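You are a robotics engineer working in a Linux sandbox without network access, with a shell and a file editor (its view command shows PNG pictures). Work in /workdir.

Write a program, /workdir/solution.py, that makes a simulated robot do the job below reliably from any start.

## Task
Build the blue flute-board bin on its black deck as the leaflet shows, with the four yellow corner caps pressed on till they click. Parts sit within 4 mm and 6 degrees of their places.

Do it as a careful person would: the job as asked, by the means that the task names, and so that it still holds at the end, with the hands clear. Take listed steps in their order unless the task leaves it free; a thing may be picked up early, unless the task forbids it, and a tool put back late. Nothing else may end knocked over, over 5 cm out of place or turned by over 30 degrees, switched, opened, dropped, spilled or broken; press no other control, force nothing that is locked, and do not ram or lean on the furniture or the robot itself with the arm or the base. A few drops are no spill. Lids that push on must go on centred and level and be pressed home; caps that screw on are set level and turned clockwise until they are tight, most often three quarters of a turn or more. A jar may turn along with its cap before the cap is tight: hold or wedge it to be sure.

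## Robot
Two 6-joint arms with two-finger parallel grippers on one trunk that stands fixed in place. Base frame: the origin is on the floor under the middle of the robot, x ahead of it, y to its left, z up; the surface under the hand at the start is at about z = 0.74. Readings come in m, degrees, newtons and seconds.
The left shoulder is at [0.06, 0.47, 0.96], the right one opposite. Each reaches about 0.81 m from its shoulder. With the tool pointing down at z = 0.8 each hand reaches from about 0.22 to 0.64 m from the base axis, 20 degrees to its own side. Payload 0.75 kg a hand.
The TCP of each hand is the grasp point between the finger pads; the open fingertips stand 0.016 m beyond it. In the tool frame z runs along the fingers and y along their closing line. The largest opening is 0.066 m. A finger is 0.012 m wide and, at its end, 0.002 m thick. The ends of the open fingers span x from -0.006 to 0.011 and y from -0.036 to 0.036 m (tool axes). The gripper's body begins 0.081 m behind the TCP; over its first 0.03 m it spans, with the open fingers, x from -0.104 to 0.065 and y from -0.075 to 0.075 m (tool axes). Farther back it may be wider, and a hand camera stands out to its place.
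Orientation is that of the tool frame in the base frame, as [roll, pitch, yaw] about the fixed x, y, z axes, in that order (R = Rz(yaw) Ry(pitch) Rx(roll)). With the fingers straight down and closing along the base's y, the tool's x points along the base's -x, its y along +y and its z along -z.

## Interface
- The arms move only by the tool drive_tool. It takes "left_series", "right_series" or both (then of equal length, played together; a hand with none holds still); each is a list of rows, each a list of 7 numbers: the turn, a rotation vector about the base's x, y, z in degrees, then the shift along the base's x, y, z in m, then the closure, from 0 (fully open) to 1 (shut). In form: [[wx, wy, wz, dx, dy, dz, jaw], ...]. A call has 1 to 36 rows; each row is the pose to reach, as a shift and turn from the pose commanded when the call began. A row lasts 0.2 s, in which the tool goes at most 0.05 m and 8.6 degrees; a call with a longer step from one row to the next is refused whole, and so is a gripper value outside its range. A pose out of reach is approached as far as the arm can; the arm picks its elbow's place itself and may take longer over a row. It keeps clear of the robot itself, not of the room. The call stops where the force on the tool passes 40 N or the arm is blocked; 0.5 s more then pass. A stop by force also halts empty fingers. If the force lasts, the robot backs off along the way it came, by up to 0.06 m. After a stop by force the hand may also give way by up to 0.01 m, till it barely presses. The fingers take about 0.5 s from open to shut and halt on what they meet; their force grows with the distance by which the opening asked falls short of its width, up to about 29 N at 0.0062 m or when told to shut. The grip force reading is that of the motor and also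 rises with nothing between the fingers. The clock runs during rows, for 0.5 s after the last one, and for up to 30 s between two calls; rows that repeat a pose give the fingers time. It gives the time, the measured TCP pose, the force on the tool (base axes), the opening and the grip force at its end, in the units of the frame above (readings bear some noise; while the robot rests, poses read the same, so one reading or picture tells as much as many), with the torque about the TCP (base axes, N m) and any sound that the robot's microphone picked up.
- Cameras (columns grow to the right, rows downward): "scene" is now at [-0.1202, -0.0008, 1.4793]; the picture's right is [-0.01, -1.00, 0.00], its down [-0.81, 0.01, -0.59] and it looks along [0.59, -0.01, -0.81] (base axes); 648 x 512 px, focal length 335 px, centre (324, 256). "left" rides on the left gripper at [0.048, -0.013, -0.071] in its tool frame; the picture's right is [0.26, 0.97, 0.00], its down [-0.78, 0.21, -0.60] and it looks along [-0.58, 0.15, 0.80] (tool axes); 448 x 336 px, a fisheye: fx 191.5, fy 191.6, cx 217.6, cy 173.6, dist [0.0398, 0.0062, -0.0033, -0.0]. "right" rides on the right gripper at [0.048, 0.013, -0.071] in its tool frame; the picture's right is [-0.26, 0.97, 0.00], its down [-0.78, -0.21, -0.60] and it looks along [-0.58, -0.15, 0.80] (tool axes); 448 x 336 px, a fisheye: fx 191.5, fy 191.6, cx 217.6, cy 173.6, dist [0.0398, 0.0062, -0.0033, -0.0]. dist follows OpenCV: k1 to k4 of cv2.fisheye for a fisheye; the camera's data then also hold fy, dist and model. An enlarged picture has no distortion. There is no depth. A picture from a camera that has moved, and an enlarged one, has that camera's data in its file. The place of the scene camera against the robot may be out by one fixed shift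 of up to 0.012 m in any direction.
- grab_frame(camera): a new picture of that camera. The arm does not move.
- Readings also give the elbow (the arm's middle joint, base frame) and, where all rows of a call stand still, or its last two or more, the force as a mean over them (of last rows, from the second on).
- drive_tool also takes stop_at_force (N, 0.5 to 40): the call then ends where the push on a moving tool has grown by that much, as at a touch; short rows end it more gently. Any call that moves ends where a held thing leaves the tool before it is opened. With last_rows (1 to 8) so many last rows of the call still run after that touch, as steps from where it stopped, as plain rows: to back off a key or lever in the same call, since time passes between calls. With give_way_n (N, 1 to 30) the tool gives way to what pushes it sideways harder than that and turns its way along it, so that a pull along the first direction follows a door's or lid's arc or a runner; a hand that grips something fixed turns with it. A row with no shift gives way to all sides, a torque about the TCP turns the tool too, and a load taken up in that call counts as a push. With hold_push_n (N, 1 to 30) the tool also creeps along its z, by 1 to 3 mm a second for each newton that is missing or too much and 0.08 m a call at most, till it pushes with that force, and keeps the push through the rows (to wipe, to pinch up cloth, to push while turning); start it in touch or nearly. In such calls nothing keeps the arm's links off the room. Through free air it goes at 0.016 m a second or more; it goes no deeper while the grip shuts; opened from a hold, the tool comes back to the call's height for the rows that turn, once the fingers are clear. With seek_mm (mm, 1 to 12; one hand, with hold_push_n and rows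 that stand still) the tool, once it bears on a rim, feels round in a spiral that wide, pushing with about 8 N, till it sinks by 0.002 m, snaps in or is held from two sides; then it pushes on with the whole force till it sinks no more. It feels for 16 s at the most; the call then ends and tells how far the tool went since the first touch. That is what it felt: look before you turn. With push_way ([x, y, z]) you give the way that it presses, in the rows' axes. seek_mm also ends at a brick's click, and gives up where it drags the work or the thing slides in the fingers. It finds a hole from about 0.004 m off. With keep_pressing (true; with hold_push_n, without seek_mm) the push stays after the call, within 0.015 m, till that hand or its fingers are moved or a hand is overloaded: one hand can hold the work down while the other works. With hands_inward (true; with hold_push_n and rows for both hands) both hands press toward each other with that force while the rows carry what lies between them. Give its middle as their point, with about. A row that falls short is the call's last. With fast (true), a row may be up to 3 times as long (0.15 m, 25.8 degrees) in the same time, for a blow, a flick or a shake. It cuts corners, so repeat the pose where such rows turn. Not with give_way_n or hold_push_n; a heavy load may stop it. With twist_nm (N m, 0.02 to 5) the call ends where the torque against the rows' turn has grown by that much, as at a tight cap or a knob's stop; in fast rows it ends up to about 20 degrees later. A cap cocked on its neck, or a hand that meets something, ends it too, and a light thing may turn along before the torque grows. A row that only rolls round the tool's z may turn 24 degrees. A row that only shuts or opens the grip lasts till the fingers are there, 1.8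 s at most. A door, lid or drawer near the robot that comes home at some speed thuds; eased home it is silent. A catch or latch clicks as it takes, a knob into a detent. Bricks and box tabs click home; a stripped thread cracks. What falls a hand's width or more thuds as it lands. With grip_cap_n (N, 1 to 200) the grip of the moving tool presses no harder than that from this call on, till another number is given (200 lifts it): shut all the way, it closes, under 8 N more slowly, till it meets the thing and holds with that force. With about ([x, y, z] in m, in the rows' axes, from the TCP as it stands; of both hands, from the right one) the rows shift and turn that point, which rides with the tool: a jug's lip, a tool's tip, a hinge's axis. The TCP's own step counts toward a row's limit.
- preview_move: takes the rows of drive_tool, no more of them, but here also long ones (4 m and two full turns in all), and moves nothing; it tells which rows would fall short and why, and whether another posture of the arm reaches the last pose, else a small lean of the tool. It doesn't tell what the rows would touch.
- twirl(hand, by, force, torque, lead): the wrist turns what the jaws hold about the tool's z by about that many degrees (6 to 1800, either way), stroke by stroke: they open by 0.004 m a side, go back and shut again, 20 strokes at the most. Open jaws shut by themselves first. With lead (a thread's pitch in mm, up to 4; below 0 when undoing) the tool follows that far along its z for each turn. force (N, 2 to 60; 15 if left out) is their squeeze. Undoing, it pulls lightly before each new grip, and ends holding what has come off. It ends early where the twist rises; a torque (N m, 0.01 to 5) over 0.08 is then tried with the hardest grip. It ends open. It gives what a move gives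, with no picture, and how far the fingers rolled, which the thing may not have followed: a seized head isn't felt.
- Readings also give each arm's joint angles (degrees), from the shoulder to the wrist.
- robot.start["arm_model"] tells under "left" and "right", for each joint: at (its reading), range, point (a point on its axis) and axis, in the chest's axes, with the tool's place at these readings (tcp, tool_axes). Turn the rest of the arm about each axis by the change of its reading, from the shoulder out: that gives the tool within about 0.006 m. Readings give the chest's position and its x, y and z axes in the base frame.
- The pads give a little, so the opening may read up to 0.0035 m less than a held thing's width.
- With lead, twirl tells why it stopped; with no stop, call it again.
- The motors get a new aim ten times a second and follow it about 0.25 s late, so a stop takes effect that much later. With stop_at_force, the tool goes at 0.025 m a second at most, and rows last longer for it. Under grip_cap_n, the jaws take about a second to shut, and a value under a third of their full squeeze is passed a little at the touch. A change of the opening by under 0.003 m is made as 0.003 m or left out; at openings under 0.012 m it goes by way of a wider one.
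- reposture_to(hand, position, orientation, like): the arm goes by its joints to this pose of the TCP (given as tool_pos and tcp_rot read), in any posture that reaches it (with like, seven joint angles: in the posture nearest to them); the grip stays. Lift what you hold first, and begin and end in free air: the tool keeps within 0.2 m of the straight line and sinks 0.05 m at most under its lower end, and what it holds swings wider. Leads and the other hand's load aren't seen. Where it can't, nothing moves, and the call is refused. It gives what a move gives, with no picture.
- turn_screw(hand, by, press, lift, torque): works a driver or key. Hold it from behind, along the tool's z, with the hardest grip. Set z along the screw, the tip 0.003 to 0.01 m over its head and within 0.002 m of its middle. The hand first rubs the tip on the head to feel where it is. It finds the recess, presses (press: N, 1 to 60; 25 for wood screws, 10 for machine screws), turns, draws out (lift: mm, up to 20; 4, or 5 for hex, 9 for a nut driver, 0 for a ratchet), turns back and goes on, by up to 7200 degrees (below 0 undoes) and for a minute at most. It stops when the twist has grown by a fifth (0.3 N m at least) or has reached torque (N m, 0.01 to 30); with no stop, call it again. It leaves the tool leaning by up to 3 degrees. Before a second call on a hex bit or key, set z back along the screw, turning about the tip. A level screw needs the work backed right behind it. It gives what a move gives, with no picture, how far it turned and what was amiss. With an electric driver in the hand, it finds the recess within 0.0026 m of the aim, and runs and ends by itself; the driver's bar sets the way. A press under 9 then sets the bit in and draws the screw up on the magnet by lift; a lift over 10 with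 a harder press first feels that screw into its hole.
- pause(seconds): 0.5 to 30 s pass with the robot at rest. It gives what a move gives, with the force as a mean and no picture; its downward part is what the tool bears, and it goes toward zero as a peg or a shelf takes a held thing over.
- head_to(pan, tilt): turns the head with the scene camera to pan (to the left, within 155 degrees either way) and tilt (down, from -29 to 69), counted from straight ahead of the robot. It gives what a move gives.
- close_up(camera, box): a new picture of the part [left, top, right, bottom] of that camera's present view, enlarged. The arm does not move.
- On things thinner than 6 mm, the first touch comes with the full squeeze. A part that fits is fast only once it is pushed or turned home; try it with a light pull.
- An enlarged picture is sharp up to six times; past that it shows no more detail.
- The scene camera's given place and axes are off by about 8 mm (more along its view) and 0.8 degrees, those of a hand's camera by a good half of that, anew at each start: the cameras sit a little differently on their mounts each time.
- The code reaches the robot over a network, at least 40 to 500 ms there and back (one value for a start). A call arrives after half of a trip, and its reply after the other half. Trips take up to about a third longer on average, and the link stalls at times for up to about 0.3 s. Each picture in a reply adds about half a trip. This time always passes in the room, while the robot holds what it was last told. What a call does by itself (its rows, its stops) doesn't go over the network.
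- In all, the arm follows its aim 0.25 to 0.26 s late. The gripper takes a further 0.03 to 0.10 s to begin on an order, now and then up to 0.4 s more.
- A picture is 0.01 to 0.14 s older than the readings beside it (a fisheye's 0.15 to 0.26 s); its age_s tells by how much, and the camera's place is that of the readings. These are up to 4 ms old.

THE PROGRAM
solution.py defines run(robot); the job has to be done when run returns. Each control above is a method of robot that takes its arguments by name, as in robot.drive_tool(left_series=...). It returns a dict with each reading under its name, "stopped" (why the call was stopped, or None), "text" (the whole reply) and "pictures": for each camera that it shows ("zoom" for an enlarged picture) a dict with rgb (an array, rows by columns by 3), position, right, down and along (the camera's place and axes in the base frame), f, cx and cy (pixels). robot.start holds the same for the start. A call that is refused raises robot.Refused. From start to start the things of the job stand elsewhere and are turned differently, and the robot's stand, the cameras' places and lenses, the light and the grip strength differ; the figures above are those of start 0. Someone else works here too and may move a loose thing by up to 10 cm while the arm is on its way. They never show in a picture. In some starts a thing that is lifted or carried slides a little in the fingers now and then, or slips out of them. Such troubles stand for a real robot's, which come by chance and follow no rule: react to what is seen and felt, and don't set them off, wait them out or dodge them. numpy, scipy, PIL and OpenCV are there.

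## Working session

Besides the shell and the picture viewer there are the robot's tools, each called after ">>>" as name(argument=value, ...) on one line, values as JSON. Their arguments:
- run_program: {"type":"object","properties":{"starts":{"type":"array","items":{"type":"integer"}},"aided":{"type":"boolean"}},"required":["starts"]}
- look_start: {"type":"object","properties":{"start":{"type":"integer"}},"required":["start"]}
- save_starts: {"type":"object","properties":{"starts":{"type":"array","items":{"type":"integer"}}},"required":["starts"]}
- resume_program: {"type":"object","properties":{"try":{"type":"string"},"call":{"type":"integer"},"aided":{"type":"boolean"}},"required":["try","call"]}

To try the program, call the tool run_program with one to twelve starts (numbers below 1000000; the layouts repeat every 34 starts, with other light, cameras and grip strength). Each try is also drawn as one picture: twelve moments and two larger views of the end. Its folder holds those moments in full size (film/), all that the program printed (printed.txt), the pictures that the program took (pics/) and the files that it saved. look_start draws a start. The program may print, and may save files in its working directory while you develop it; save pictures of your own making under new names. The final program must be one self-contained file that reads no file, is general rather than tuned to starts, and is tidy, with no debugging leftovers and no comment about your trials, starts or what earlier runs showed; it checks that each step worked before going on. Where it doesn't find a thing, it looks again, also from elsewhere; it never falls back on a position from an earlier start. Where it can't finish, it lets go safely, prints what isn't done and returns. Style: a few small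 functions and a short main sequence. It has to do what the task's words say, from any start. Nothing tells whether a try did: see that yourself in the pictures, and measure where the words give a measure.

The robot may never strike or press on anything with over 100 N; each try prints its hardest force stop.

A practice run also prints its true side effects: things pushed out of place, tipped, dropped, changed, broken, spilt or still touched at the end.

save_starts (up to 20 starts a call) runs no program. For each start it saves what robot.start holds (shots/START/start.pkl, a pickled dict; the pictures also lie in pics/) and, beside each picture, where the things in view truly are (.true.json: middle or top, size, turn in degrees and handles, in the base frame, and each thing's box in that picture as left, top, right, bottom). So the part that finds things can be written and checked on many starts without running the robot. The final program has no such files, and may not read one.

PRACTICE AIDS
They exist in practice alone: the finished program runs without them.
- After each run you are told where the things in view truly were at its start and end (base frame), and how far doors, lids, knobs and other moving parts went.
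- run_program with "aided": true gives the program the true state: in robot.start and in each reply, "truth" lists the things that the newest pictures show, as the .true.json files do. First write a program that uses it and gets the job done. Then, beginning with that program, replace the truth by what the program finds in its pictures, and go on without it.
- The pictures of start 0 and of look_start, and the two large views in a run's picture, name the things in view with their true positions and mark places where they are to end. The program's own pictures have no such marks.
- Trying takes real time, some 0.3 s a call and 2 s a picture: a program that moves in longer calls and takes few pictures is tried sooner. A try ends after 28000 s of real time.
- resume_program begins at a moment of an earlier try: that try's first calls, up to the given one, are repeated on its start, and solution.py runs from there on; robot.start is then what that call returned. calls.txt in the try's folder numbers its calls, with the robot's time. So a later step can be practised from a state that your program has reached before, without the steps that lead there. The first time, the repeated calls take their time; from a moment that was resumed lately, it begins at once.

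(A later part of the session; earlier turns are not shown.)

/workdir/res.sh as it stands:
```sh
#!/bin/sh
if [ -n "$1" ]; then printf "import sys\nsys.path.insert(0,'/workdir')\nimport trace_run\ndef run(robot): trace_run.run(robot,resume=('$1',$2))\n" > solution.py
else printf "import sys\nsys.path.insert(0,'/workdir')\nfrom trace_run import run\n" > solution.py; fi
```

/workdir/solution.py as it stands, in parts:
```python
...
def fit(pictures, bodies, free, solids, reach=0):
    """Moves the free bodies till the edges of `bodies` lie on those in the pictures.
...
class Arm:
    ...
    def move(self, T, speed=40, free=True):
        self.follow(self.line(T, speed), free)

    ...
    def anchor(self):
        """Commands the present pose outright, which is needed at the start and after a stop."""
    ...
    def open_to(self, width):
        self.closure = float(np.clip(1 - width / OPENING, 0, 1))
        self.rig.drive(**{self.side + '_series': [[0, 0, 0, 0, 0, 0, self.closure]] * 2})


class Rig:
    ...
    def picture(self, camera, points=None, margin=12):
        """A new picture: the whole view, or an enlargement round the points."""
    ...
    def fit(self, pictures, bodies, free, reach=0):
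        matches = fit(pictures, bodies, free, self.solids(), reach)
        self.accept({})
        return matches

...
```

```bash
cd /workdir; cat v/cal.txt | cut -c1-150
```

```text
065_start3418 0 l old 0.71 [-0.3  3.1 -7.6] best 0.75 [-0.6  2.9 -7.4] [0.69, 0.67] 17 other 0.66 [2.1 1.2 0.6] 
065_start3418 1 r old 0.69 [2.1 3.  3.8] best 0.79 [ 5.   5.  -3.5] [0.68, 0.75] 9 other 0.71 [2.2 2.9 3.9] **
063_start80 0 l old 0.83 [-6.9  1.6 -2.8] best 0.84 [-7.1  1.5 -2.6] [0.79, 0.74] 14 other 0.59 [-5.   0.8  3.3] 
063_start80 1 r old 0.70 [-3.3  2.2 -0.7] best 0.72 [-3.5  2.4 -0.8] [0.6, 0.71] 21 other 0.51 [-1.9 -4.2 18.6] 
063_start67 0 l old 0.79 [-2.6  1.   2. ] best 0.79 [-2.8  0.9  2.2] [0.64, 0.8] 22 other 0.59 [-1.5  2.7 -1.7] 
063_start67 1 r old 0.80 [ 1.3 -0.6  3.6] best 0.80 [ 1.2 -0.7  3.7] [0.79, 0.68] 24 other 0.62 [ 0.   0.8 -0.6] 
063_start33 0 l old 0.66 [0.5 4.1 7.3] best 0.69 [0.6 4.2 7.2] [0.59, 0.67] 14 other 0.43 [ 5.5  9.1 -9.1] 
063_start33 1 r old 0.76 [-3.7  6.6 -9.7] best 0.76 [-4.   6.7 -9.8] [0.71, 0.66] 10 other 0.58 [-0.3  3.2  1.3] 
063_start14 0 l old 0.66 [  4.7  -1.2 -10.3] best 0.68 [  5.   -1.1 -10.4] [0.64, 0.58] 8 other 0.48 [ 1.4 -3.9  0.2] 
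063_start14 1 r old 0.73 [ 4.1 -1.   5.5] best 0.74 [ 4.3 -1.2  5.7] [0.59, 0.78] 14 other 0.70 [ 1.1 -2.9 12.7] 
063_start13 0 l old 0.82 [-3.8  1.6  6.3] best 0.83 [-3.8  1.7  6.2] [0.75, 0.77] 15 other 0.60 [-1.5  0.2 12.9] 
063_start13 1 r old 0.78 [5.5 3.9 1.7] best 0.80 [5.6 3.7 1.9] [0.75, 0.71] 13 other 0.63 [2.7 1.9 8.7] 
063_start11 0 l old 0.72 [ 2.4  2.4 -4.8] best 0.74 [ 2.3  2.2 -4.7] [0.6, 0.74] 16 other 0.66 [4.9 0.6 3.3] 
063_start11 1 r old 0.83 [-2.2  4.6 -4.7] best 0.84 [-2.4  4.5 -4.7] [0.76, 0.78] 18 other 0.51 [1.1 1.3 6.4] 
060_start7 0 l old 0.81 [ 4.   6.2 -0.1] best 0.81 [ 4.   6.2 -0.1] [0.78, 0.7] 10 other 0.55 [ 2.5 -0.4 19.8] 
060_start7 1 r old 0.77 [ 0.  -1.4 -2.4] best 0.80 [-0.2 -1.6 -2.3] [0.74, 0.72] 20 other 0.50 [-2.1 -2.4  4.3] 
060_start60 0 l old 0.88 [-6.1  3.8 15.2] best 0.88 [-6.2  3.9 15.2] [0.81, 0.83] 5 other 0.70 [-2.8  1.8 22.3] 
060_start60 1 r old 0.66 [-3.   1.7  8.8] best 0.66 [-3.   1.7  8.8] [0.58, 0.64] 15 other 0.41 [ 0.7  3.9 -6.7] 
060_start59 0 l old 0.68 [0.3 1.  8.5] best 0.68 [0.3 0.9 8.7] [0.69, 0.57] 9 other 0.44 [-3.   3.7 -3.8] 
060_start59 1 r old 0.76 [ 1.4  1.1 -1.6] best 0.77 [ 1.6  1.2 -1.6] [0.64, 0.77] 21 other 0.61 [-0.8 -0.   5.5] 
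060_start26 0 l old 0.83 [-0.9  0.8 -2.1] best 0.83 [-1.1  0.9 -2.1] [0.74, 0.78] 24 other 0.34 [ 5.2  1.2 -5.6] 
060_start26 1 r old 0.74 [3.7 0.7 1.7] best 0.77 [3.6 0.6 1.8] [0.77, 0.64] 16 other 0.56 [ 1.9 -0.   7.9] 
060_start25 0 l old 0.61 [ 0.1  4.7 -4.9] best 0.61 [ 0.2  4.7 -5. ] [0.56, 0.53] 10 other 0.53 [-1.1 -1.7 14.5] 
060_start25 1 r old 0.76 [-4.2 -2.4 -9.3] best 0.76 [-3.9 -2.6 -9.2] [0.58, 0.79] 12 other 0.65 [-6.1 -4.3 -1.4] 
060_start24 0 l old 0.80 [-1.5 -1.6  0.1] best 0.85 [-1.3 -1.8  0.3] [0.79, 0.76] 18 other 0.56 [-4.8 -5.2 12.3] 
060_start24 1 r old 0.83 [ 3.4  4.4 -1.6] best 0.83 [ 3.2  4.5 -1.6] [0.76, 0.76] 15 other 0.57 [  1.7 -11.2  13.9] 
059_start62 0 l old 0.84 [ 2.3  0.  -6.6] best 0.86 [ 2.3 -0.  -6.5] [0.79, 0.77] 17 other 0.60 [-0.9 -2.9  4.9] 
059_start62 1 r old 0.80 [ 0.7  7.8 -9.1] best 0.82 [ 0.4  8.  -9.3] [0.73, 0.73] 10 other 0.62 [-1.4  6.1 -1.5] 
059_start21 0 l old 0.75 [-0.5  2.   6.3] best 0.77 [-0.3  2.2  6.2] [0.73, 0.68] 14 other 0.64 [ 2.5 -0.2 14.6] 
059_start21 1 r old 0.71 [-1.9  2.   4. ] best 0.77 [-1.8  1.9  4.2] [0.68, 0.72] 21 other 0.35 [ 8.2 -1.3 -4.4] 
058_start28 0 l old 0.73 [-0.4 -1.  -0.5] best 0.75 [-0.2 -0.8 -0.6] [0.72, 0.64] 17 other 0.53 [ 1.9 -2.2  6.6] 
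058_start28 1 r old 0.79 [-3.2  4.  -1.6] best 0.79 [-3.2  4.  -1.5] [0.69, 0.75] 14 other 0.54 [ 0.5  0.2 10. ] 
055_start20 0 l old 0.78 [-0.7 -2.6 -6.1] best 0.80 [-0.7 -2.6 -6.1] [0.68, 0.77] 14 other 0.59 [-3.8 -5.6  5.4] 
055_start20 1 r old 0.71 [  0.8   1.1 -12.3] best 0.73 [  0.8   1.  -12.3] [0.73, 0.58] 15 other 0.56 [ 2.3 -4.9  7. ] 
053_start86 0 l old 0.60 [-2.  -2.9 12. ] best 0.76 [-0.7 -3.8 15.7] [0.74, 0.66] 4 other 0.61 [-2.2 -2.9 12.2] **
053_start86 1 l old 0.77 [-0.7 -3.8 15.6] best 0.78 [-0.6 -3.8 15.6] [0.82, 0.64] 9 other 0.62 [-1.9 -3.2 12.9] 
053_start86 2 r old 0.79 [ 0.5 -1.   4.2] best 0.81 [ 0.4 -1.1  4.3] [0.75, 0.74] 22 other 0.48 [  6.    1.2 -14. ] 
053_start72 0 l old 0.82 [ 0.3 -0.5  1.4] best 0.83 [ 0.5 -0.4  1.3] [0.73, 0.8] 21 other 0.55 [-3.  -3.9 13. ] 
053_start72 1 r old 0.76 [ 0.4  2.  -3.8] best 0.77 [ 0.2  2.  -3.8] [0.67, 0.73] 22 other 0.52 [-1.2  1.6  2.8] 
053_start71 0 l old 0.74 [ 4.1 -0.6 -3.7] best 0.74 [ 4.1 -0.6 -3.8] [0.75, 0.6] 15 other 0.54 [ 0.7 -3.7  7.2] 
053_start71 1 r old 0.79 [1.4 6.7 3.9] best 0.81 [1.3 6.7 3.9] [0.75, 0.73] 15 other 0.54 [ 0.  -9.2 19.2] 
053_start70 0 l old 0.76 [ 1.5  3.4 11.4] best 0.77 [ 1.5  3.2 11.5] [0.67, 0.74] 12 other 0.56 [4.1 6.7 3.6] 
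053_start70 1 r old 0.82 [-0.6  8.   1.3] best 0.83 [-0.4  8.1  1.2] [0.75, 0.76] 13 other 0.70 [ 3.6  2.9 14.1] 
053_start69 0 l old 0.86 [-1.2 -3.5  6.9] best 0.87 [-1.1 -3.5  6.9] [0.79, 0.82] 13 other 0.46 [-5.6 -1.6 -6.7] 
053_start69 1 r old 0.75 [-2.9 -2.1 -4.5] best 0.76 [-2.7 -2.1 -4.6] [0.68, 0.71] 16 other 0.53 [-4.6 -2.6  2.7] 
053_start68 0 l old 0.83 [-0.7  3.6 -2.3] best 0.85 [-0.7  3.4 -2.3] [0.78, 0.78] 24 other 0.70 [2.1 1.6 5.9] 
053_start68 1 r old 0.75 [ 0.5  3.  -7.6] best 0.75 [ 0.3  2.9 -7.6] [0.77, 0.6] 16 other 0.62 [ 3.7 -0.4  4.2] 
052_start87 0 l old 0.80 [ 0.4 -4.8 -5.7] best 0.82 [ 0.1 -5.  -5.4] [0.71, 0.8] 14 other 0.52 [ 2.5 -5.9  1.5] 
052_start87 1 r old 0.83 [ 5.3 -0.8 -4.2] best 0.84 [ 5.5 -0.6 -4.3] [0.76, 0.75] 14 other 0.64 [ 3.1 -2.6  2.3] 
052_start84 0 l old 0.85 [ 0.7 -0.2 -7.3] best 0.85 [ 0.5 -0.3 -7.3] [0.77, 0.77] 17 other 0.61 [-2.7 -3.2  4. ] 
052_start84 1 r old 0.79 [-5.5  1.  -5.8] best 0.81 [-5.4  1.  -5.8] [0.75, 0.73] 13 other 0.66 [-8.  -1.   3.3] 
052_start82 0 l old 0.72 [-1.3  0.1  2.5] best 0.75 [-1.4 -0.   2.6] [0.81, 0.55] 16 other 0.68 [ 1.4 -1.8  9.8] 
052_start82 1 r old 0.83 [ 1.2  4.4 -6.5] best 0.83 [ 1.4  4.3 -6.4] [0.73, 0.77] 16 other 0.53 [-0.8  3.3  0.6] 
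052_start76 0 l old 0.63 [ 5.   0.7 -3.8] best 0.67 [ 5.   0.5 -3.7] [0.6, 0.61] 9 other 0.55 [ 7.6 -1.5  5. ] 
052_start76 1 r old 0.73 [-0.9  5.5 -4.7] best 0.73 [-0.9  5.7 -4.7] [0.58, 0.75] 15 other 0.53 [ -2.5 -10.   10.8] 
052_start74 0 l old 0.79 [-1.4 -0.1 -1.4] best 0.80 [-1.6 -0.3 -1.3] [0.7, 0.75] 22 other 0.54 [ 0.1 -0.7  5.4] 
052_start74 1 r old 0.85 [0.8 0.5 6.1] best 0.85 [1.  0.3 6.2] [0.8, 0.75] 22 other 0.47 [ 5.1  3.1 -8.1] 
052_start49 0 l old 0.70 [-0.2 -1.6  1.5] best 0.72 [-0.4 -1.8  1.6] [0.58, 0.73] 17 other 0.60 [-3.6 -4.8 13.2] 
052_start49 1 r old 0.80 [ 0.3  0.6 -8.9] best 0.82 [ 0.4  0.7 -8.9] [0.75, 0.73] 18 other 0.68 [-2.2 -1.3 -1.2] 
050_start78 0 l old 0.71 [ 4.1  3.1 -0.3] best 0.72 [ 3.9  3.2 -0.4] [0.71, 0.6] 19 other 0.53 [ 0.5 -0.1 10.6] 
050_start78 1 r old 0.74 [-3.4  1.  -8.6] best 0.77 [-3.6  0.8 -8.5] [0.71, 0.69] 18 other 0.50 [-2.1 -0.  -5.2] 
050_start73 0 l old 0.75 [1.9 4.5 5.3] best 0.78 [1.9 4.5 5.2] [0.78, 0.65] 18 other 0.69 [ 5.1  2.2 14.2] 
050_start73 1 r old 0.84 [-0.4  2.5 -5.8] best 0.84 [-0.4  2.3 -5.8] [0.75, 0.77] 24 other 0.72 [-3.2  0.4  2.4] 
050_start51 0 l old 0.84 [-0.3  1.9 -6.9] best 0.85 [-0.3  1.8 -6.8] [0.76, 0.77] 19 other 0.58 [1.9 0.6 0.6] 
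050_start51 1 r old 0.77 [ 3.5 -2.6  2.2] best 0.79 [ 3.3 -2.7  2.2] [0.76, 0.68] 13 other 0.56 [ 1.3 -3.6  8.3] 
050_start46 0 l old 0.74 [ 2.7 -0.6  1.7] best 0.77 [ 2.9 -0.4  1.5] [0.75, 0.66] 13 other 0.54 [-0.9 -3.8 12.8] 
050_start46 1 r old 0.82 [  2.6  -0.9 -16.6] best 0.82 [  2.3  -1.  -16.7] [0.75, 0.74] 5 other 0.69 [ 0.5 -2.5 -9.8] 
050_start43 0 l old 0.70 [1.7 4.4 1.1] best 0.72 [1.5 4.6 0.9] [0.62, 0.69] 17 other 0.55 [ 0.4 -2.1 20.4] 
050_start43 1 r old 0.72 [ 3.1 -0.9 -0.5] best 0.76 [ 2.9 -1.  -0.5] [0.67, 0.72] 17 other 0.57 [ 1.4 -1.6  5.6] 
049_start45 0 l old 0.82 [ 2.1 -3.9 -7.3] best 0.82 [ 1.8 -4.1 -7.1] [0.73, 0.76] 11 other 0.54 [-1.1 -6.8  3.9] 
049_start45 1 r old 0.73 [ 2.6  1.3 -0.4] best 0.74 [ 2.9  1.2 -0.4] [0.59, 0.75] 18 other 0.61 [0.4 0.2 6.4] 
049_start42 0 l old 0.78 [-3.8  0.6  2.5] best 0.80 [-3.8  0.4  2.6] [0.68, 0.77] 19 other 0.52 [-4.5  6.4 -3.4] 
049_start42 1 r old 0.76 [-2.6 -0.1  0.8] best 0.77 [-2.8 -0.1  0.8] [0.73, 0.67] 20 other 0.42 [  1.4   2.  -14.5] 
049_start41 0 l old 0.81 [-0.1  2.6  8.1] best 0.81 [-0.2  2.7  8.1] [0.75, 0.74] 15 other 0.52 [2.4 5.4 1. ] 
049_start41 1 r old 0.76 [1.7 1.2 7.8] best 0.78 [1.6 1.1 7.9] [0.77, 0.67] 18 other 0.43 [ 6.3  4.  -6.4] 
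049_start40 0 l old 0.80 [-3.5  2.8 -1.2] best 0.82 [-3.7  2.6 -1. ] [0.72, 0.76] 22 other 0.58 [-1.3  1.8  5.7] 
049_start40 1 r old 0.82 [0.5 7.8 0.4] best 0.82 [0.7 7.8 0.4] [0.76, 0.73] 14 other 0.70 [-2.6  5.6  9. ] 
049_start36 0 l old 0.68 [ 2.5  3.2 -4.6] best 0.73 [ 2.8  3.5 -4.8] [0.71, 0.61] 14 other 0.56 [4.5 2.5 2.5] 
049_start36 1 r old 0.85 [-1.1  5.4  4.5] best 0.86 [-1.2  5.4  4.5] [0.8, 0.78] 14 other 0.57 [ 2.7  1.2 16.4] 
049_start35 0 l old 0.72 [ 6.5  2.3 -6.5] best 0.73 [ 6.8  2.4 -6.6] [0.67, 0.65] 4 other 0.57 [ 3.5 -0.8  4.2] 
049_start35 1 r old 0.77 [ 3.3 -3.7  1.8] best 0.77 [ 3.1 -3.8  1.8] [0.8, 0.6] 15 other 0.47 [ 1.4 -4.4  7.8] 
040_start52 0 l old 0.79 [-0.7 -1.6  6. ] best 0.80 [-0.7 -1.7  6.1] [0.77, 0.69] 17 other 0.51 [-4.3  0.7 -6.3] 
040_start52 1 r old 0.74 [1.7 1.5 8.5] best 0.75 [1.9 1.4 8.6] [0.61, 0.77] 17 other 0.42 [ 5.2  3.5 -2.8] 
040_start47 0 l old 0.77 [-0.4  1.2 -6.8] best 0.78 [-0.6  1.1 -6.6] [0.65, 0.76] 18 other 0.54 [-2.  -5.  12.7] 
040_start47 1 r old 0.77 [ 0.6  3.  -2.8] best 0.80 [ 0.5  2.8 -2.7] [0.78, 0.68] 21 other 0.59 [3.  0.1 4.9] 
040_start37 0 l old 0.78 [-1.6  1.4  4.4] best 0.79 [-1.4  1.5  4.4] [0.77, 0.67] 16 other 0.70 [ 1.5 -0.8 12.7] 
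040_start37 1 r old 0.71 [-1.8  2.9  8.4] best 0.72 [-1.9  3.   8.3] [0.59, 0.73] 14 other 0.49 [ 1.7  5.1 -4.9] 
039_start8 0 l old 0.77 [-1.4  0.9 -2.1] best 0.77 [-1.4  0.7 -1.9] [0.62, 0.78] 21 other 0.56 [-2.9 -5.3 17.6] 
039_start8 1 r old 0.70 [2.3 0.8 0. ] best 0.71 [2.5 0.6 0.3] [0.54, 0.75] 19 other 0.64 [-0.1 -0.3  7. ] 
039_start5 0 l old 0.83 [ 1.1 -4.  -7.8] best 0.83 [ 0.9 -4.  -7.8] [0.72, 0.79] 12 other 0.61 [-2.1 -6.4  3.3] 
039_start5 1 r old 0.77 [ 5.2 -2.8 -5. ] best 0.78 [ 5.2 -2.9 -5. ] [0.77, 0.65] 11 other 0.46 [ 3.6 -5.4  2.2] 
039_start12 0 l old 0.69 [-0.2  1.9 -5.1] best 0.71 [-0.4  2.1 -5.1] [0.62, 0.67] 19 other 0.55 [-1.7 -4.6 14.6] 
039_start12 1 r old 0.84 [0.4 0.9 2.2] best 0.84 [0.2 0.8 2.3] [0.78, 0.76] 26 other 0.38 [-8.6 -0.2 -4.1] 
034_start6 0 l old 0.82 [-3.5  2.  -8.6] best 0.83 [-3.7  1.8 -8.4] [0.69, 0.8] 16 other 0.70 [-1.2  0.1 -1. ] 
034_start6 1 r old 0.78 [-3.7 -5.5 -2.7] best 0.79 [-3.8 -5.6 -2.7] [0.8, 0.64] 12 other 0.58 [-0.3 -7.8  7.6] 
034_start53 0 l old 0.76 [-1.2 -0.9  2.5] best 0.79 [-1.2 -1.1  2.7] [0.7, 0.74] 22 other 0.49 [-3.9  1.4 -5.4] 
034_start53 1 r old 0.75 [-3.  -2.1 -4.3] best 0.75 [-2.8 -2.2 -4.2] [0.73, 0.64] 15 other 0.52 [ 0.2 -4.8  6.4] 
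034_start50 0 l old 0.80 [ 0.5 -1.  13.2] best 0.80 [ 0.4 -0.9 13.2] [0.79, 0.69] 13 other 0.48 [-5.1  2.5 -5.9] 
034_start50 1 r old 0.66 [ 0.5  3.4 -1.4] best 0.68 [ 0.7  3.2 -1.3] [0.61, 0.64] 23 other 0.53 [-1.9  2.1  6.2] 
034_start48 0 l old 0.83 [-2.1  4.8  4.6] best 0.83 [-2.3  4.6  4.8] [0.75, 0.78] 17 other 0.72 [ 1.1  2.7 12.4] 
034_start48 1 r old 0.81 [ 2.1  0.  -4.7] best 0.82 [ 1.9  0.2 -4.9] [0.77, 0.71] 22 other 0.61 [-0.5 -1.5  2.4] 
034_start44 0 l old 0.48 [ 3.3  1.1 -3.5] best 0.65 [  1.7   2.8 -10.9] [0.58, 0.58] 8 other 0.52 [ 3.3  1.1 -3.5] **
034_start44 1 r old 0.79 [ 4.  -2.  -4.5] best 0.82 [ 4.  -2.1 -4.6] [0.76, 0.73] 15 other 0.56 [ 2.  -2.6  1.3] 
034_start39 0 l old 0.78 [ 1.  -0.9  8.6] best 0.80 [ 1.1 -1.   8.6] [0.75, 0.73] 20 other 0.63 [1.9 0.3 5.9] 
034_start39 1 r old 0.74 [1.7 0.6 1.4] best 0.74 [1.5 0.5 1.5] [0.6, 0.76] 24 other 0.58 [-0.8 -0.5  8.4] 
031_start9 0 l old 0.75 [ 2.5  0.7 -0.1] best 0.75 [ 2.3  0.7 -0.1] [0.66, 0.71] 14 other 0.52 [-0.8 -2.6 11. ] 
031_start9 1 r old 0.78 [-1.9  0.4  2.8] best 0.80 [-1.8  0.2  2.9] [0.76, 0.71] 22 other 0.45 [  2.6   2.4 -14.4] 
031_start4 0 l old 0.68 [ 0.1  2.7 -1.6] best 0.72 [ 0.4  2.9 -1.8] [0.62, 0.69] 21 other 0.60 [2.9 0.4 6.3] 
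031_start4 1 r old 0.73 [-2.8  4.2  9.2] best 0.75 [-2.6  4.1  9.2] [0.71, 0.68] 13 other 0.53 [-2.1  5.5  5.5] 
031_start15 0 l old 0.76 [-1.9 -0.4  4.5] best 0.77 [-1.7 -0.4  4.6] [0.79, 0.63] 14 other 0.56 [ 0.3 -1.3 11.2] 
031_start15 1 r old 0.83 [-2.1 -3.   2.1] best 0.85 [-2.2 -3.1  2.1] [0.79, 0.76] 18 other 0.41 [  2.   -1.5 -13.5] 
```

```bash
cd /workdir; cat > v/HOOK.py <<'EOF'
def calibrate(arm):
    arm.anchor(); arm.move(arm.hand.T); n=arm.camera.local
    for w in (66,40,20,0):
        arm.open_to(w); arm.rig.fit([arm.rig.picture(arm.camera)],arm.fingers,{arm.camera:S.MOUNT_DOUBT},12); arm.camera.local=n
    arm.open_to(66)
    if arm.side=='right': raise SystemExit
S.calibrate=calibrate
EOF
./res.sh; cat solution.py
```

```text
import sys
sys.path.insert(0,'/workdir')
from trace_run import run
```

>>> run_program(starts=[3418,86,44,14,82,25,60,76], aided=true)

```text
start 3418: the program ran to its end; ended at 17 s after 22 calls; force stops 0; side effects: none; picture: runs/066_start3418/film.png
truly, at the start (base frame, m): bin deck middle [0.523, 0.089, 0.754], turned -22.0 degrees; grooved corner post middle [0.557, -0.078, 0.806], turned -88.0 degrees; grooved corner post middle [0.558, -0.133, 0.806], turned 2.0 degrees; grooved corner post middle [0.56, -0.188, 0.806], turned -88.0 degrees; grooved corner post middle [0.562, -0.243, 0.806], turned 2.0 degrees; long bin wall middle [0.516, 0.368, 0.791], turned -74.0 degrees; edge channel middle [0.351, -0.25, 0.748], turned 66.0 degrees; long bin wall middle [0.565, 0.382, 0.791], turned -74.0 degrees; edge channel middle [0.435, -0.33, 0.748], turned 85.0 degrees; short bin wall middle [0.372, 0.327, 0.793], turned -74.0 degrees; short bin wall middle [0.42, 0.341, 0.793], turned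 -74.0 degrees; short bin wall middle [0.468, 0.355, 0.793], turned -74.0 degrees; corner cap middle [0.471, -0.11, 0.748], turned 105.0 degrees; corner cap middle [0.478, -0.164, 0.748], turned -9.0 degrees; corner cap middle [0.658, -0.166, 0.748], turned -176.0 degrees; corner cap middle [0.54, -0.343, 0.748], turned 88.0 degrees
truly, at the end (base frame, m): bin deck middle [0.523, 0.089, 0.754], turned -22.0 degrees; grooved corner post middle [0.557, -0.078, 0.806], turned -88.0 degrees; grooved corner post middle [0.558, -0.133, 0.806], turned 2.0 degrees; grooved corner post middle [0.56, -0.188, 0.806], turned -88.0 degrees; grooved corner post middle [0.562, -0.243, 0.806], turned 2.0 degrees; long bin wall middle [0.516, 0.368, 0.791], turned -74.0 degrees; edge channel middle [0.351, -0.25, 0.748], turned 66.0 degrees; long bin wall middle [0.565, 0.382, 0.791], turned -74.0 degrees; edge channel middle [0.435, -0.33, 0.748], turned 85.0 degrees; short bin wall middle [0.372, 0.327, 0.793], turned -74.0 degrees; short bin wall middle [0.42, 0.341, 0.793], turned -74.0 degrees; short bin wall middle [0.468, 0.355, 0.793], turned -74.0 degrees; corner cap middle [0.471, -0.11, 0.748], turned 105.0 degrees; corner cap middle [0.478, -0.164, 0.748], turned -9.0 degrees; corner cap middle [0.658, -0.166, 0.748], turned -176.0 degrees; corner cap middle [0.54, -0.343, 0.748], turned 88.0 degrees

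start 86: the program ran to its end; ended at 22 s after 22 calls; force stops 0; side effects: none; picture: runs/066_start86/film.png
truly, at the start (base frame, m): bin deck middle [0.523, 0.089, 0.754], turned -22.0 degrees; grooved corner post middle [0.557, -0.078, 0.806], turned -88.0 degrees; grooved corner post middle [0.558, -0.133, 0.806], turned 2.0 degrees; grooved corner post middle [0.56, -0.188, 0.806], turned -88.0 degrees; grooved corner post middle [0.562, -0.243, 0.806], turned 2.0 degrees; long bin wall middle [0.516, 0.368, 0.791], turned -74.0 degrees; edge channel middle [0.351, -0.25, 0.748], turned 66.0 degrees; long bin wall middle [0.565, 0.382, 0.791], turned -74.0 degrees; edge channel middle [0.435, -0.33, 0.748], turned 85.0 degrees; short bin wall middle [0.372, 0.327, 0.793], turned -74.0 degrees; short bin wall middle [0.42, 0.341, 0.793], turned -74.0 degrees; short bin wall middle [0.468, 0.355, 0.793], turned -74.0 degrees; corner cap middle [0.471, -0.11, 0.748], turned 105.0 degrees; corner cap middle [0.478, -0.164, 0.748], turned -9.0 degrees; corner cap middle [0.658, -0.166, 0.748], turned -176.0 degrees; corner cap middle [0.54, -0.343, 0.748], turned 88.0 degrees
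truly, at the end (base frame, m): bin deck middle [0.523, 0.089, 0.754], turned -22.0 degrees; grooved corner post middle [0.557, -0.078, 0.806], turned -88.0 degrees; grooved corner post middle [0.558, -0.133, 0.806], turned 2.0 degrees; grooved corner post middle [0.56, -0.188, 0.806], turned -88.0 degrees; grooved corner post middle [0.562, -0.243, 0.806], turned 2.0 degrees; long bin wall middle [0.516, 0.368, 0.791], turned -74.0 degrees; edge channel middle [0.351, -0.25, 0.748], turned 66.0 degrees; long bin wall middle [0.565, 0.382, 0.791], turned -74.0 degrees; edge channel middle [0.435, -0.33, 0.748], turned 85.0 degrees; short bin wall middle [0.372, 0.327, 0.793], turned -74.0 degrees; short bin wall middle [0.42, 0.341, 0.793], turned -74.0 degrees; short bin wall middle [0.468, 0.355, 0.793], turned -74.0 degrees; corner cap middle [0.471, -0.11, 0.748], turned 105.0 degrees; corner cap middle [0.478, -0.164, 0.748], turned -9.0 degrees; corner cap middle [0.658, -0.166, 0.748], turned -176.0 degrees; corner cap middle [0.54, -0.343, 0.748], turned 88.0 degrees

start 44: the program ran to its end; ended at 17 s after 22 calls; force stops 0; side effects: none; picture: runs/066_start44/film.png
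truly, at the start (base frame, m): bin deck middle [0.524, 0.038, 0.754], turned -111.0 degrees; grooved corner post middle [0.562, -0.257, 0.806], turned -102.0 degrees; grooved corner post middle [0.551, -0.311, 0.806], turned -12.0 degrees; grooved corner post middle [0.539, -0.365, 0.806], turned -102.0 degrees; grooved corner post middle [0.528, -0.419, 0.806], turned -12.0 degrees; long bin wall middle [0.564, 0.311, 0.791], turned -113.0 degrees; edge channel middle [0.305, -0.234, 0.748], turned 90.0 degrees; long bin wall middle [0.61, 0.292, 0.791], turned -113.0 degrees; edge channel middle [0.459, -0.34, 0.748], turned -89.0 degrees; short bin wall middle [0.426, 0.37, 0.793], turned -113.0 degrees; short bin wall middle [0.472, 0.351, 0.793], turned -113.0 degrees; short bin wall middle [0.518, 0.331, 0.793], turned -113.0 degrees; corner cap middle [0.364, -0.126, 0.748], turned 44.0 degrees; corner cap middle [0.679, -0.419, 0.748], turned 89.0 degrees; corner cap middle [0.65, -0.22, 0.748], turned -122.0 degrees; corner cap middle [0.52, -0.155, 0.748], turned 60.0 degrees
truly, at the end (base frame, m): bin deck middle [0.524, 0.038, 0.754], turned -111.0 degrees; grooved corner post middle [0.562, -0.257, 0.806], turned -102.0 degrees; grooved corner post middle [0.551, -0.311, 0.806], turned -12.0 degrees; grooved corner post middle [0.539, -0.365, 0.806], turned -102.0 degrees; grooved corner post middle [0.528, -0.419, 0.806], turned -12.0 degrees; long bin wall middle [0.564, 0.311, 0.791], turned -113.0 degrees; edge channel middle [0.305, -0.234, 0.748], turned 90.0 degrees; long bin wall middle [0.61, 0.292, 0.791], turned -113.0 degrees; edge channel middle [0.459, -0.34, 0.748], turned -89.0 degrees; short bin wall middle [0.426, 0.37, 0.793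], turned -113.0 degrees; short bin wall middle [0.472, 0.351, 0.793], turned -113.0 degrees; short bin wall middle [0.518, 0.331, 0.793], turned -113.0 degrees; corner cap middle [0.364, -0.126, 0.748], turned 44.0 degrees; corner cap middle [0.679, -0.419, 0.748], turned 89.0 degrees; corner cap middle [0.65, -0.22, 0.748], turned -122.0 degrees; corner cap middle [0.52, -0.155, 0.748], turned 60.0 degrees

start 14: the program ran to its end; ended at 20 s after 22 calls; force stops 0; side effects: none; picture: runs/066_start14/film.png
truly, at the start (base frame, m): bin deck middle [0.483, 0.083, 0.754], turned -41.0 degrees; grooved corner post middle [0.574, -0.176, 0.806], turned -89.0 degrees; grooved corner post middle [0.575, -0.231, 0.806], turned 1.0 degrees; grooved corner post middle [0.576, -0.286, 0.806], turned -89.0 degrees; grooved corner post middle [0.577, -0.341, 0.806], turned 1.0 degrees; long bin wall middle [0.506, 0.364, 0.791], turned -96.0 degrees; edge channel middle [0.367, -0.225, 0.748], turned 101.0 degrees; long bin wall middle [0.556, 0.359, 0.791], turned -96.0 degrees; edge channel middle [0.293, -0.131, 0.748], turned -96.0 degrees; short bin wall middle [0.357, 0.381, 0.793], turned -96.0 degrees; short bin wall middle [0.407, 0.375, 0.793], turned -96.0 degrees; short bin wall middle [0.456, 0.37, 0.793], turned -96.0 degrees; corner cap middle [0.288, 0.055, 0.748], turned -177.0 degrees; corner cap middle [0.473, -0.125, 0.748], turned 28.0 degrees; corner cap middle [0.541, -0.108, 0.748], turned -52.0 degrees; corner cap middle [0.624, -0.417, 0.748], turned 44.0 degrees
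truly, at the end (base frame, m): bin deck middle [0.483, 0.083, 0.754], turned -41.0 degrees; grooved corner post middle [0.574, -0.176, 0.806], turned -89.0 degrees; grooved corner post middle [0.575, -0.231, 0.806], turned 1.0 degrees; grooved corner post middle [0.576, -0.286, 0.806], turned -89.0 degrees; grooved corner post middle [0.577, -0.341, 0.806], turned 1.0 degrees; long bin wall middle [0.506, 0.364, 0.791], turned -96.0 degrees; edge channel middle [0.367, -0.225, 0.748], turned 101.0 degrees; long bin wall middle [0.556, 0.359, 0.791], turned -96.0 degrees; edge channel middle [0.293, -0.131, 0.748], turned -96.0 degrees; short bin wall middle [0.357, 0.381, 0.793], turned -96.0 degrees; short bin wall middle [0.407, 0.375, 0.793], turned -96.0 degrees; short bin wall middle [0.456, 0.37, 0.793], turned -96.0 degrees; corner cap middle [0.288, 0.055, 0.748], turned -177.0 degrees; corner cap middle [0.473, -0.125, 0.748], turned 28.0 degrees; corner cap middle [0.541, -0.108, 0.748], turned -52.0 degrees; corner cap middle [0.624, -0.417, 0.748], turned 44.0 degrees

start 82: the program ran to its end; ended at 20 s after 22 calls; force stops 0; side effects: none; picture: runs/066_start82/film.png
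truly, at the start (base frame, m): bin deck middle [0.483, 0.083, 0.754], turned -41.0 degrees; grooved corner post middle [0.574, -0.176, 0.806], turned -89.0 degrees; grooved corner post middle [0.575, -0.231, 0.806], turned 1.0 degrees; grooved corner post middle [0.576, -0.286, 0.806], turned -89.0 degrees; grooved corner post middle [0.577, -0.341, 0.806], turned 1.0 degrees; long bin wall middle [0.506, 0.364, 0.791], turned -96.0 degrees; edge channel middle [0.367, -0.226, 0.748], turned 101.0 degrees; long bin wall middle [0.556, 0.358, 0.791], turned -96.0 degrees; edge channel middle [0.293, -0.131, 0.748], turned -96.0 degrees; short bin wall middle [0.357, 0.381, 0.793], turned -96.0 degrees; short bin wall middle [0.407, 0.375, 0.793], turned -96.0 degrees; short bin wall middle [0.456, 0.37, 0.793], turned -96.0 degrees; corner cap middle [0.288, 0.055, 0.748], turned -177.0 degrees; corner cap middle [0.473, -0.125, 0.748], turned 28.0 degrees; corner cap middle [0.541, -0.108, 0.748], turned -52.0 degrees; corner cap middle [0.624, -0.417, 0.748], turned 44.0 degrees
truly, at the end (base frame, m): bin deck middle [0.483, 0.083, 0.754], turned -41.0 degrees; grooved corner post middle [0.574, -0.176, 0.806], turned -89.0 degrees; grooved corner post middle [0.575, -0.231, 0.806], turned 1.0 degrees; grooved corner post middle [0.576, -0.286, 0.806], turned -89.0 degrees; grooved corner post middle [0.577, -0.341, 0.806], turned 1.0 degrees; long bin wall middle [0.506, 0.364, 0.791], turned -96.0 degrees; edge channel middle [0.367, -0.226, 0.748], turned 101.0 degrees; long bin wall middle [0.556, 0.358, 0.791], turned -96.0 degrees; edge channel middle [0.293, -0.131, 0.748], turned -96.0 degrees; short bin wall middle [0.357, 0.381, 0.793], turned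 -96.0 degrees; short bin wall middle [0.407, 0.375, 0.793], turned -96.0 degrees; short bin wall middle [0.456, 0.37, 0.793], turned -96.0 degrees; corner cap middle [0.288, 0.055, 0.748], turned -177.0 degrees; corner cap middle [0.473, -0.125, 0.748], turned 28.0 degrees; corner cap middle [0.541, -0.108, 0.748], turned -52.0 degrees; corner cap middle [0.624, -0.417, 0.748], turned 44.0 degrees

start 25: the program ran to its end; ended at 17 s after 22 calls; force stops 0; side effects: none; picture: runs/066_start25/film.png
truly, at the start (base frame, m): bin deck middle [0.463, 0.103, 0.754], turned -42.0 degrees; grooved corner post middle [0.491, -0.155, 0.806], turned -83.0 degrees; grooved corner post middle [0.497, -0.209, 0.806], turned 7.0 degrees; grooved corner post middle [0.504, -0.264, 0.806], turned -83.0 degrees; grooved corner post middle [0.51, -0.319, 0.806], turned 7.0 degrees; long bin wall middle [0.457, 0.367, 0.791], turned -109.0 degrees; edge channel middle [0.23, -0.21, 0.748], turned -92.0 degrees; long bin wall middle [0.504, 0.351, 0.791], turned -109.0 degrees; edge channel middle [0.335, -0.156, 0.748], turned -80.0 degrees; short bin wall middle [0.315, 0.414, 0.793], turned -109.0 degrees; short bin wall middle [0.362, 0.398, 0.793], turned -109.0 degrees; short bin wall middle [0.41, 0.382, 0.793], turned -109.0 degrees; corner cap middle [0.254, 0.034, 0.748], turned 96.0 degrees; corner cap middle [0.58, -0.125, 0.748], turned -100.0 degrees; corner cap middle [0.4, -0.148, 0.748], turned 27.0 degrees; corner cap middle [0.404, -0.415, 0.748], turned 55.0 degrees
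truly, at the end (base frame, m): bin deck middle [0.463, 0.103, 0.754], turned -42.0 degrees; grooved corner post middle [0.491, -0.155, 0.806], turned -83.0 degrees; grooved corner post middle [0.497, -0.209, 0.806], turned 7.0 degrees; grooved corner post middle [0.504, -0.264, 0.806], turned -83.0 degrees; grooved corner post middle [0.51, -0.319, 0.806], turned 7.0 degrees; long bin wall middle [0.457, 0.367, 0.791], turned -109.0 degrees; edge channel middle [0.23, -0.21, 0.748], turned -92.0 degrees; long bin wall middle [0.504, 0.351, 0.791], turned -109.0 degrees; edge channel middle [0.335, -0.156, 0.748], turned -80.0 degrees; short bin wall middle [0.315, 0.414, 0.793], turned -109.0 degrees; short bin wall middle [0.362, 0.398, 0.793], turned -109.0 degrees; short bin wall middle [0.41, 0.382, 0.793], turned -109.0 degrees; corner cap middle [0.254, 0.034, 0.748], turned 96.0 degrees; corner cap middle [0.58, -0.125, 0.748], turned -100.0 degrees; corner cap middle [0.4, -0.148, 0.748], turned 27.0 degrees; corner cap middle [0.404, -0.415, 0.748], turned 55.0 degrees

start 60: the program ran to its end; ended at 16 s after 22 calls; force stops 0; side effects: none; picture: runs/066_start60/film.png
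truly, at the start (base frame, m): bin deck middle [0.38, 0.181, 0.754], turned -99.0 degrees; grooved corner post middle [0.55, -0.032, 0.806], turned -102.0 degrees; grooved corner post middle [0.538, -0.086, 0.806], turned -12.0 degrees; grooved corner post middle [0.527, -0.14, 0.806], turned -102.0 degrees; grooved corner post middle [0.515, -0.194, 0.806], turned -12.0 degrees; long bin wall middle [0.55, 0.473, 0.791], turned -86.0 degrees; edge channel middle [0.294, -0.119, 0.748], turned -150.0 degrees; long bin wall middle [0.6, 0.477, 0.791], turned -86.0 degrees; edge channel middle [0.37, -0.005, 0.748], turned -156.0 degrees; short bin wall middle [0.401, 0.464, 0.793], turned -86.0 degrees; short bin wall middle [0.451, 0.467, 0.793], turned -86.0 degrees; short bin wall middle [0.501, 0.47, 0.793], turned -86.0 degrees; corner cap middle [0.551, 0.255, 0.748], turned 26.0 degrees; corner cap middle [0.232, 0.169, 0.748], turned 10.0 degrees; corner cap middle [0.423, -0.276, 0.748], turned 155.0 degrees; corner cap middle [0.439, -0.167, 0.748], turned 51.0 degrees
truly, at the end (base frame, m): bin deck middle [0.38, 0.181, 0.754], turned -99.0 degrees; grooved corner post middle [0.55, -0.032, 0.806], turned -102.0 degrees; grooved corner post middle [0.538, -0.086, 0.806], turned -12.0 degrees; grooved corner post middle [0.527, -0.14, 0.806], turned -102.0 degrees; grooved corner post middle [0.515, -0.194, 0.806], turned -12.0 degrees; long bin wall middle [0.55, 0.473, 0.791], turned -86.0 degrees; edge channel middle [0.294, -0.119, 0.748], turned -150.0 degrees; long bin wall middle [0.6, 0.477, 0.791], turned -86.0 degrees; edge channel middle [0.37, -0.005, 0.748], turned -156.0 degrees; short bin wall middle [0.401, 0.464, 0.793], turned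 -86.0 degrees; short bin wall middle [0.451, 0.467, 0.793], turned -86.0 degrees; short bin wall middle [0.501, 0.47, 0.793], turned -86.0 degrees; corner cap middle [0.551, 0.255, 0.748], turned 26.0 degrees; corner cap middle [0.232, 0.169, 0.748], turned 10.0 degrees; corner cap middle [0.423, -0.276, 0.748], turned 155.0 degrees; corner cap middle [0.439, -0.167, 0.748], turned 51.0 degrees

start 76: the program ran to its end; ended at 28 s after 22 calls; force stops 0; side effects: none; picture: runs/066_start76/film.png
truly, at the start (base frame, m): bin deck middle [0.365, 0.175, 0.754], turned 169.0 degrees; grooved corner post middle [0.47, -0.171, 0.806], turned -118.0 degrees; grooved corner post middle [0.443, -0.219, 0.806], turned -28.0 degrees; grooved corner post middle [0.417, -0.268, 0.806], turned -118.0 degrees; grooved corner post middle [0.391, -0.316, 0.806], turned -28.0 degrees; long bin wall middle [0.5, 0.397, 0.791], turned -102.0 degrees; edge channel middle [0.262, -0.231, 0.748], turned -90.0 degrees; long bin wall middle [0.549, 0.387, 0.791], turned -102.0 degrees; edge channel middle [0.5, -0.101, 0.748], turned -174.0 degrees; short bin wall middle [0.353, 0.429, 0.793], turned -102.0 degrees; short bin wall middle [0.402, 0.418, 0.793], turned -102.0 degrees; short bin wall middle [0.451, 0.408, 0.793], turned -102.0 degrees; corner cap middle [0.725, -0.267, 0.748], turned -138.0 degrees; corner cap middle [0.407, 0.016, 0.748], turned 164.0 degrees; corner cap middle [0.633, -0.127, 0.748], turned 83.0 degrees; corner cap middle [0.489, 0.019, 0.748], turned -162.0 degrees
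truly, at the end (base frame, m): bin deck middle [0.365, 0.175, 0.754], turned 169.0 degrees; grooved corner post middle [0.47, -0.171, 0.806], turned -118.0 degrees; grooved corner post middle [0.443, -0.219, 0.806], turned -28.0 degrees; grooved corner post middle [0.417, -0.268, 0.806], turned -118.0 degrees; grooved corner post middle [0.391, -0.316, 0.806], turned -28.0 degrees; long bin wall middle [0.5, 0.397, 0.791], turned -102.0 degrees; edge channel middle [0.262, -0.231, 0.748], turned -90.0 degrees; long bin wall middle [0.549, 0.387, 0.791], turned -102.0 degrees; edge channel middle [0.5, -0.101, 0.748], turned -174.0 degrees; short bin wall middle [0.353, 0.429, 0.793], turned -102.0 degrees; short bin wall middle [0.402, 0.418, 0.793], turned -102.0 degrees; short bin wall middle [0.451, 0.408, 0.793], turned -102.0 degrees; corner cap middle [0.725, -0.267, 0.748], turned -138.0 degrees; corner cap middle [0.407, 0.016, 0.748], turned 164.0 degrees; corner cap middle [0.633, -0.127, 0.748], turned 83.0 degrees; corner cap middle [0.489, 0.019, 0.748], turned -162.0 degrees
```

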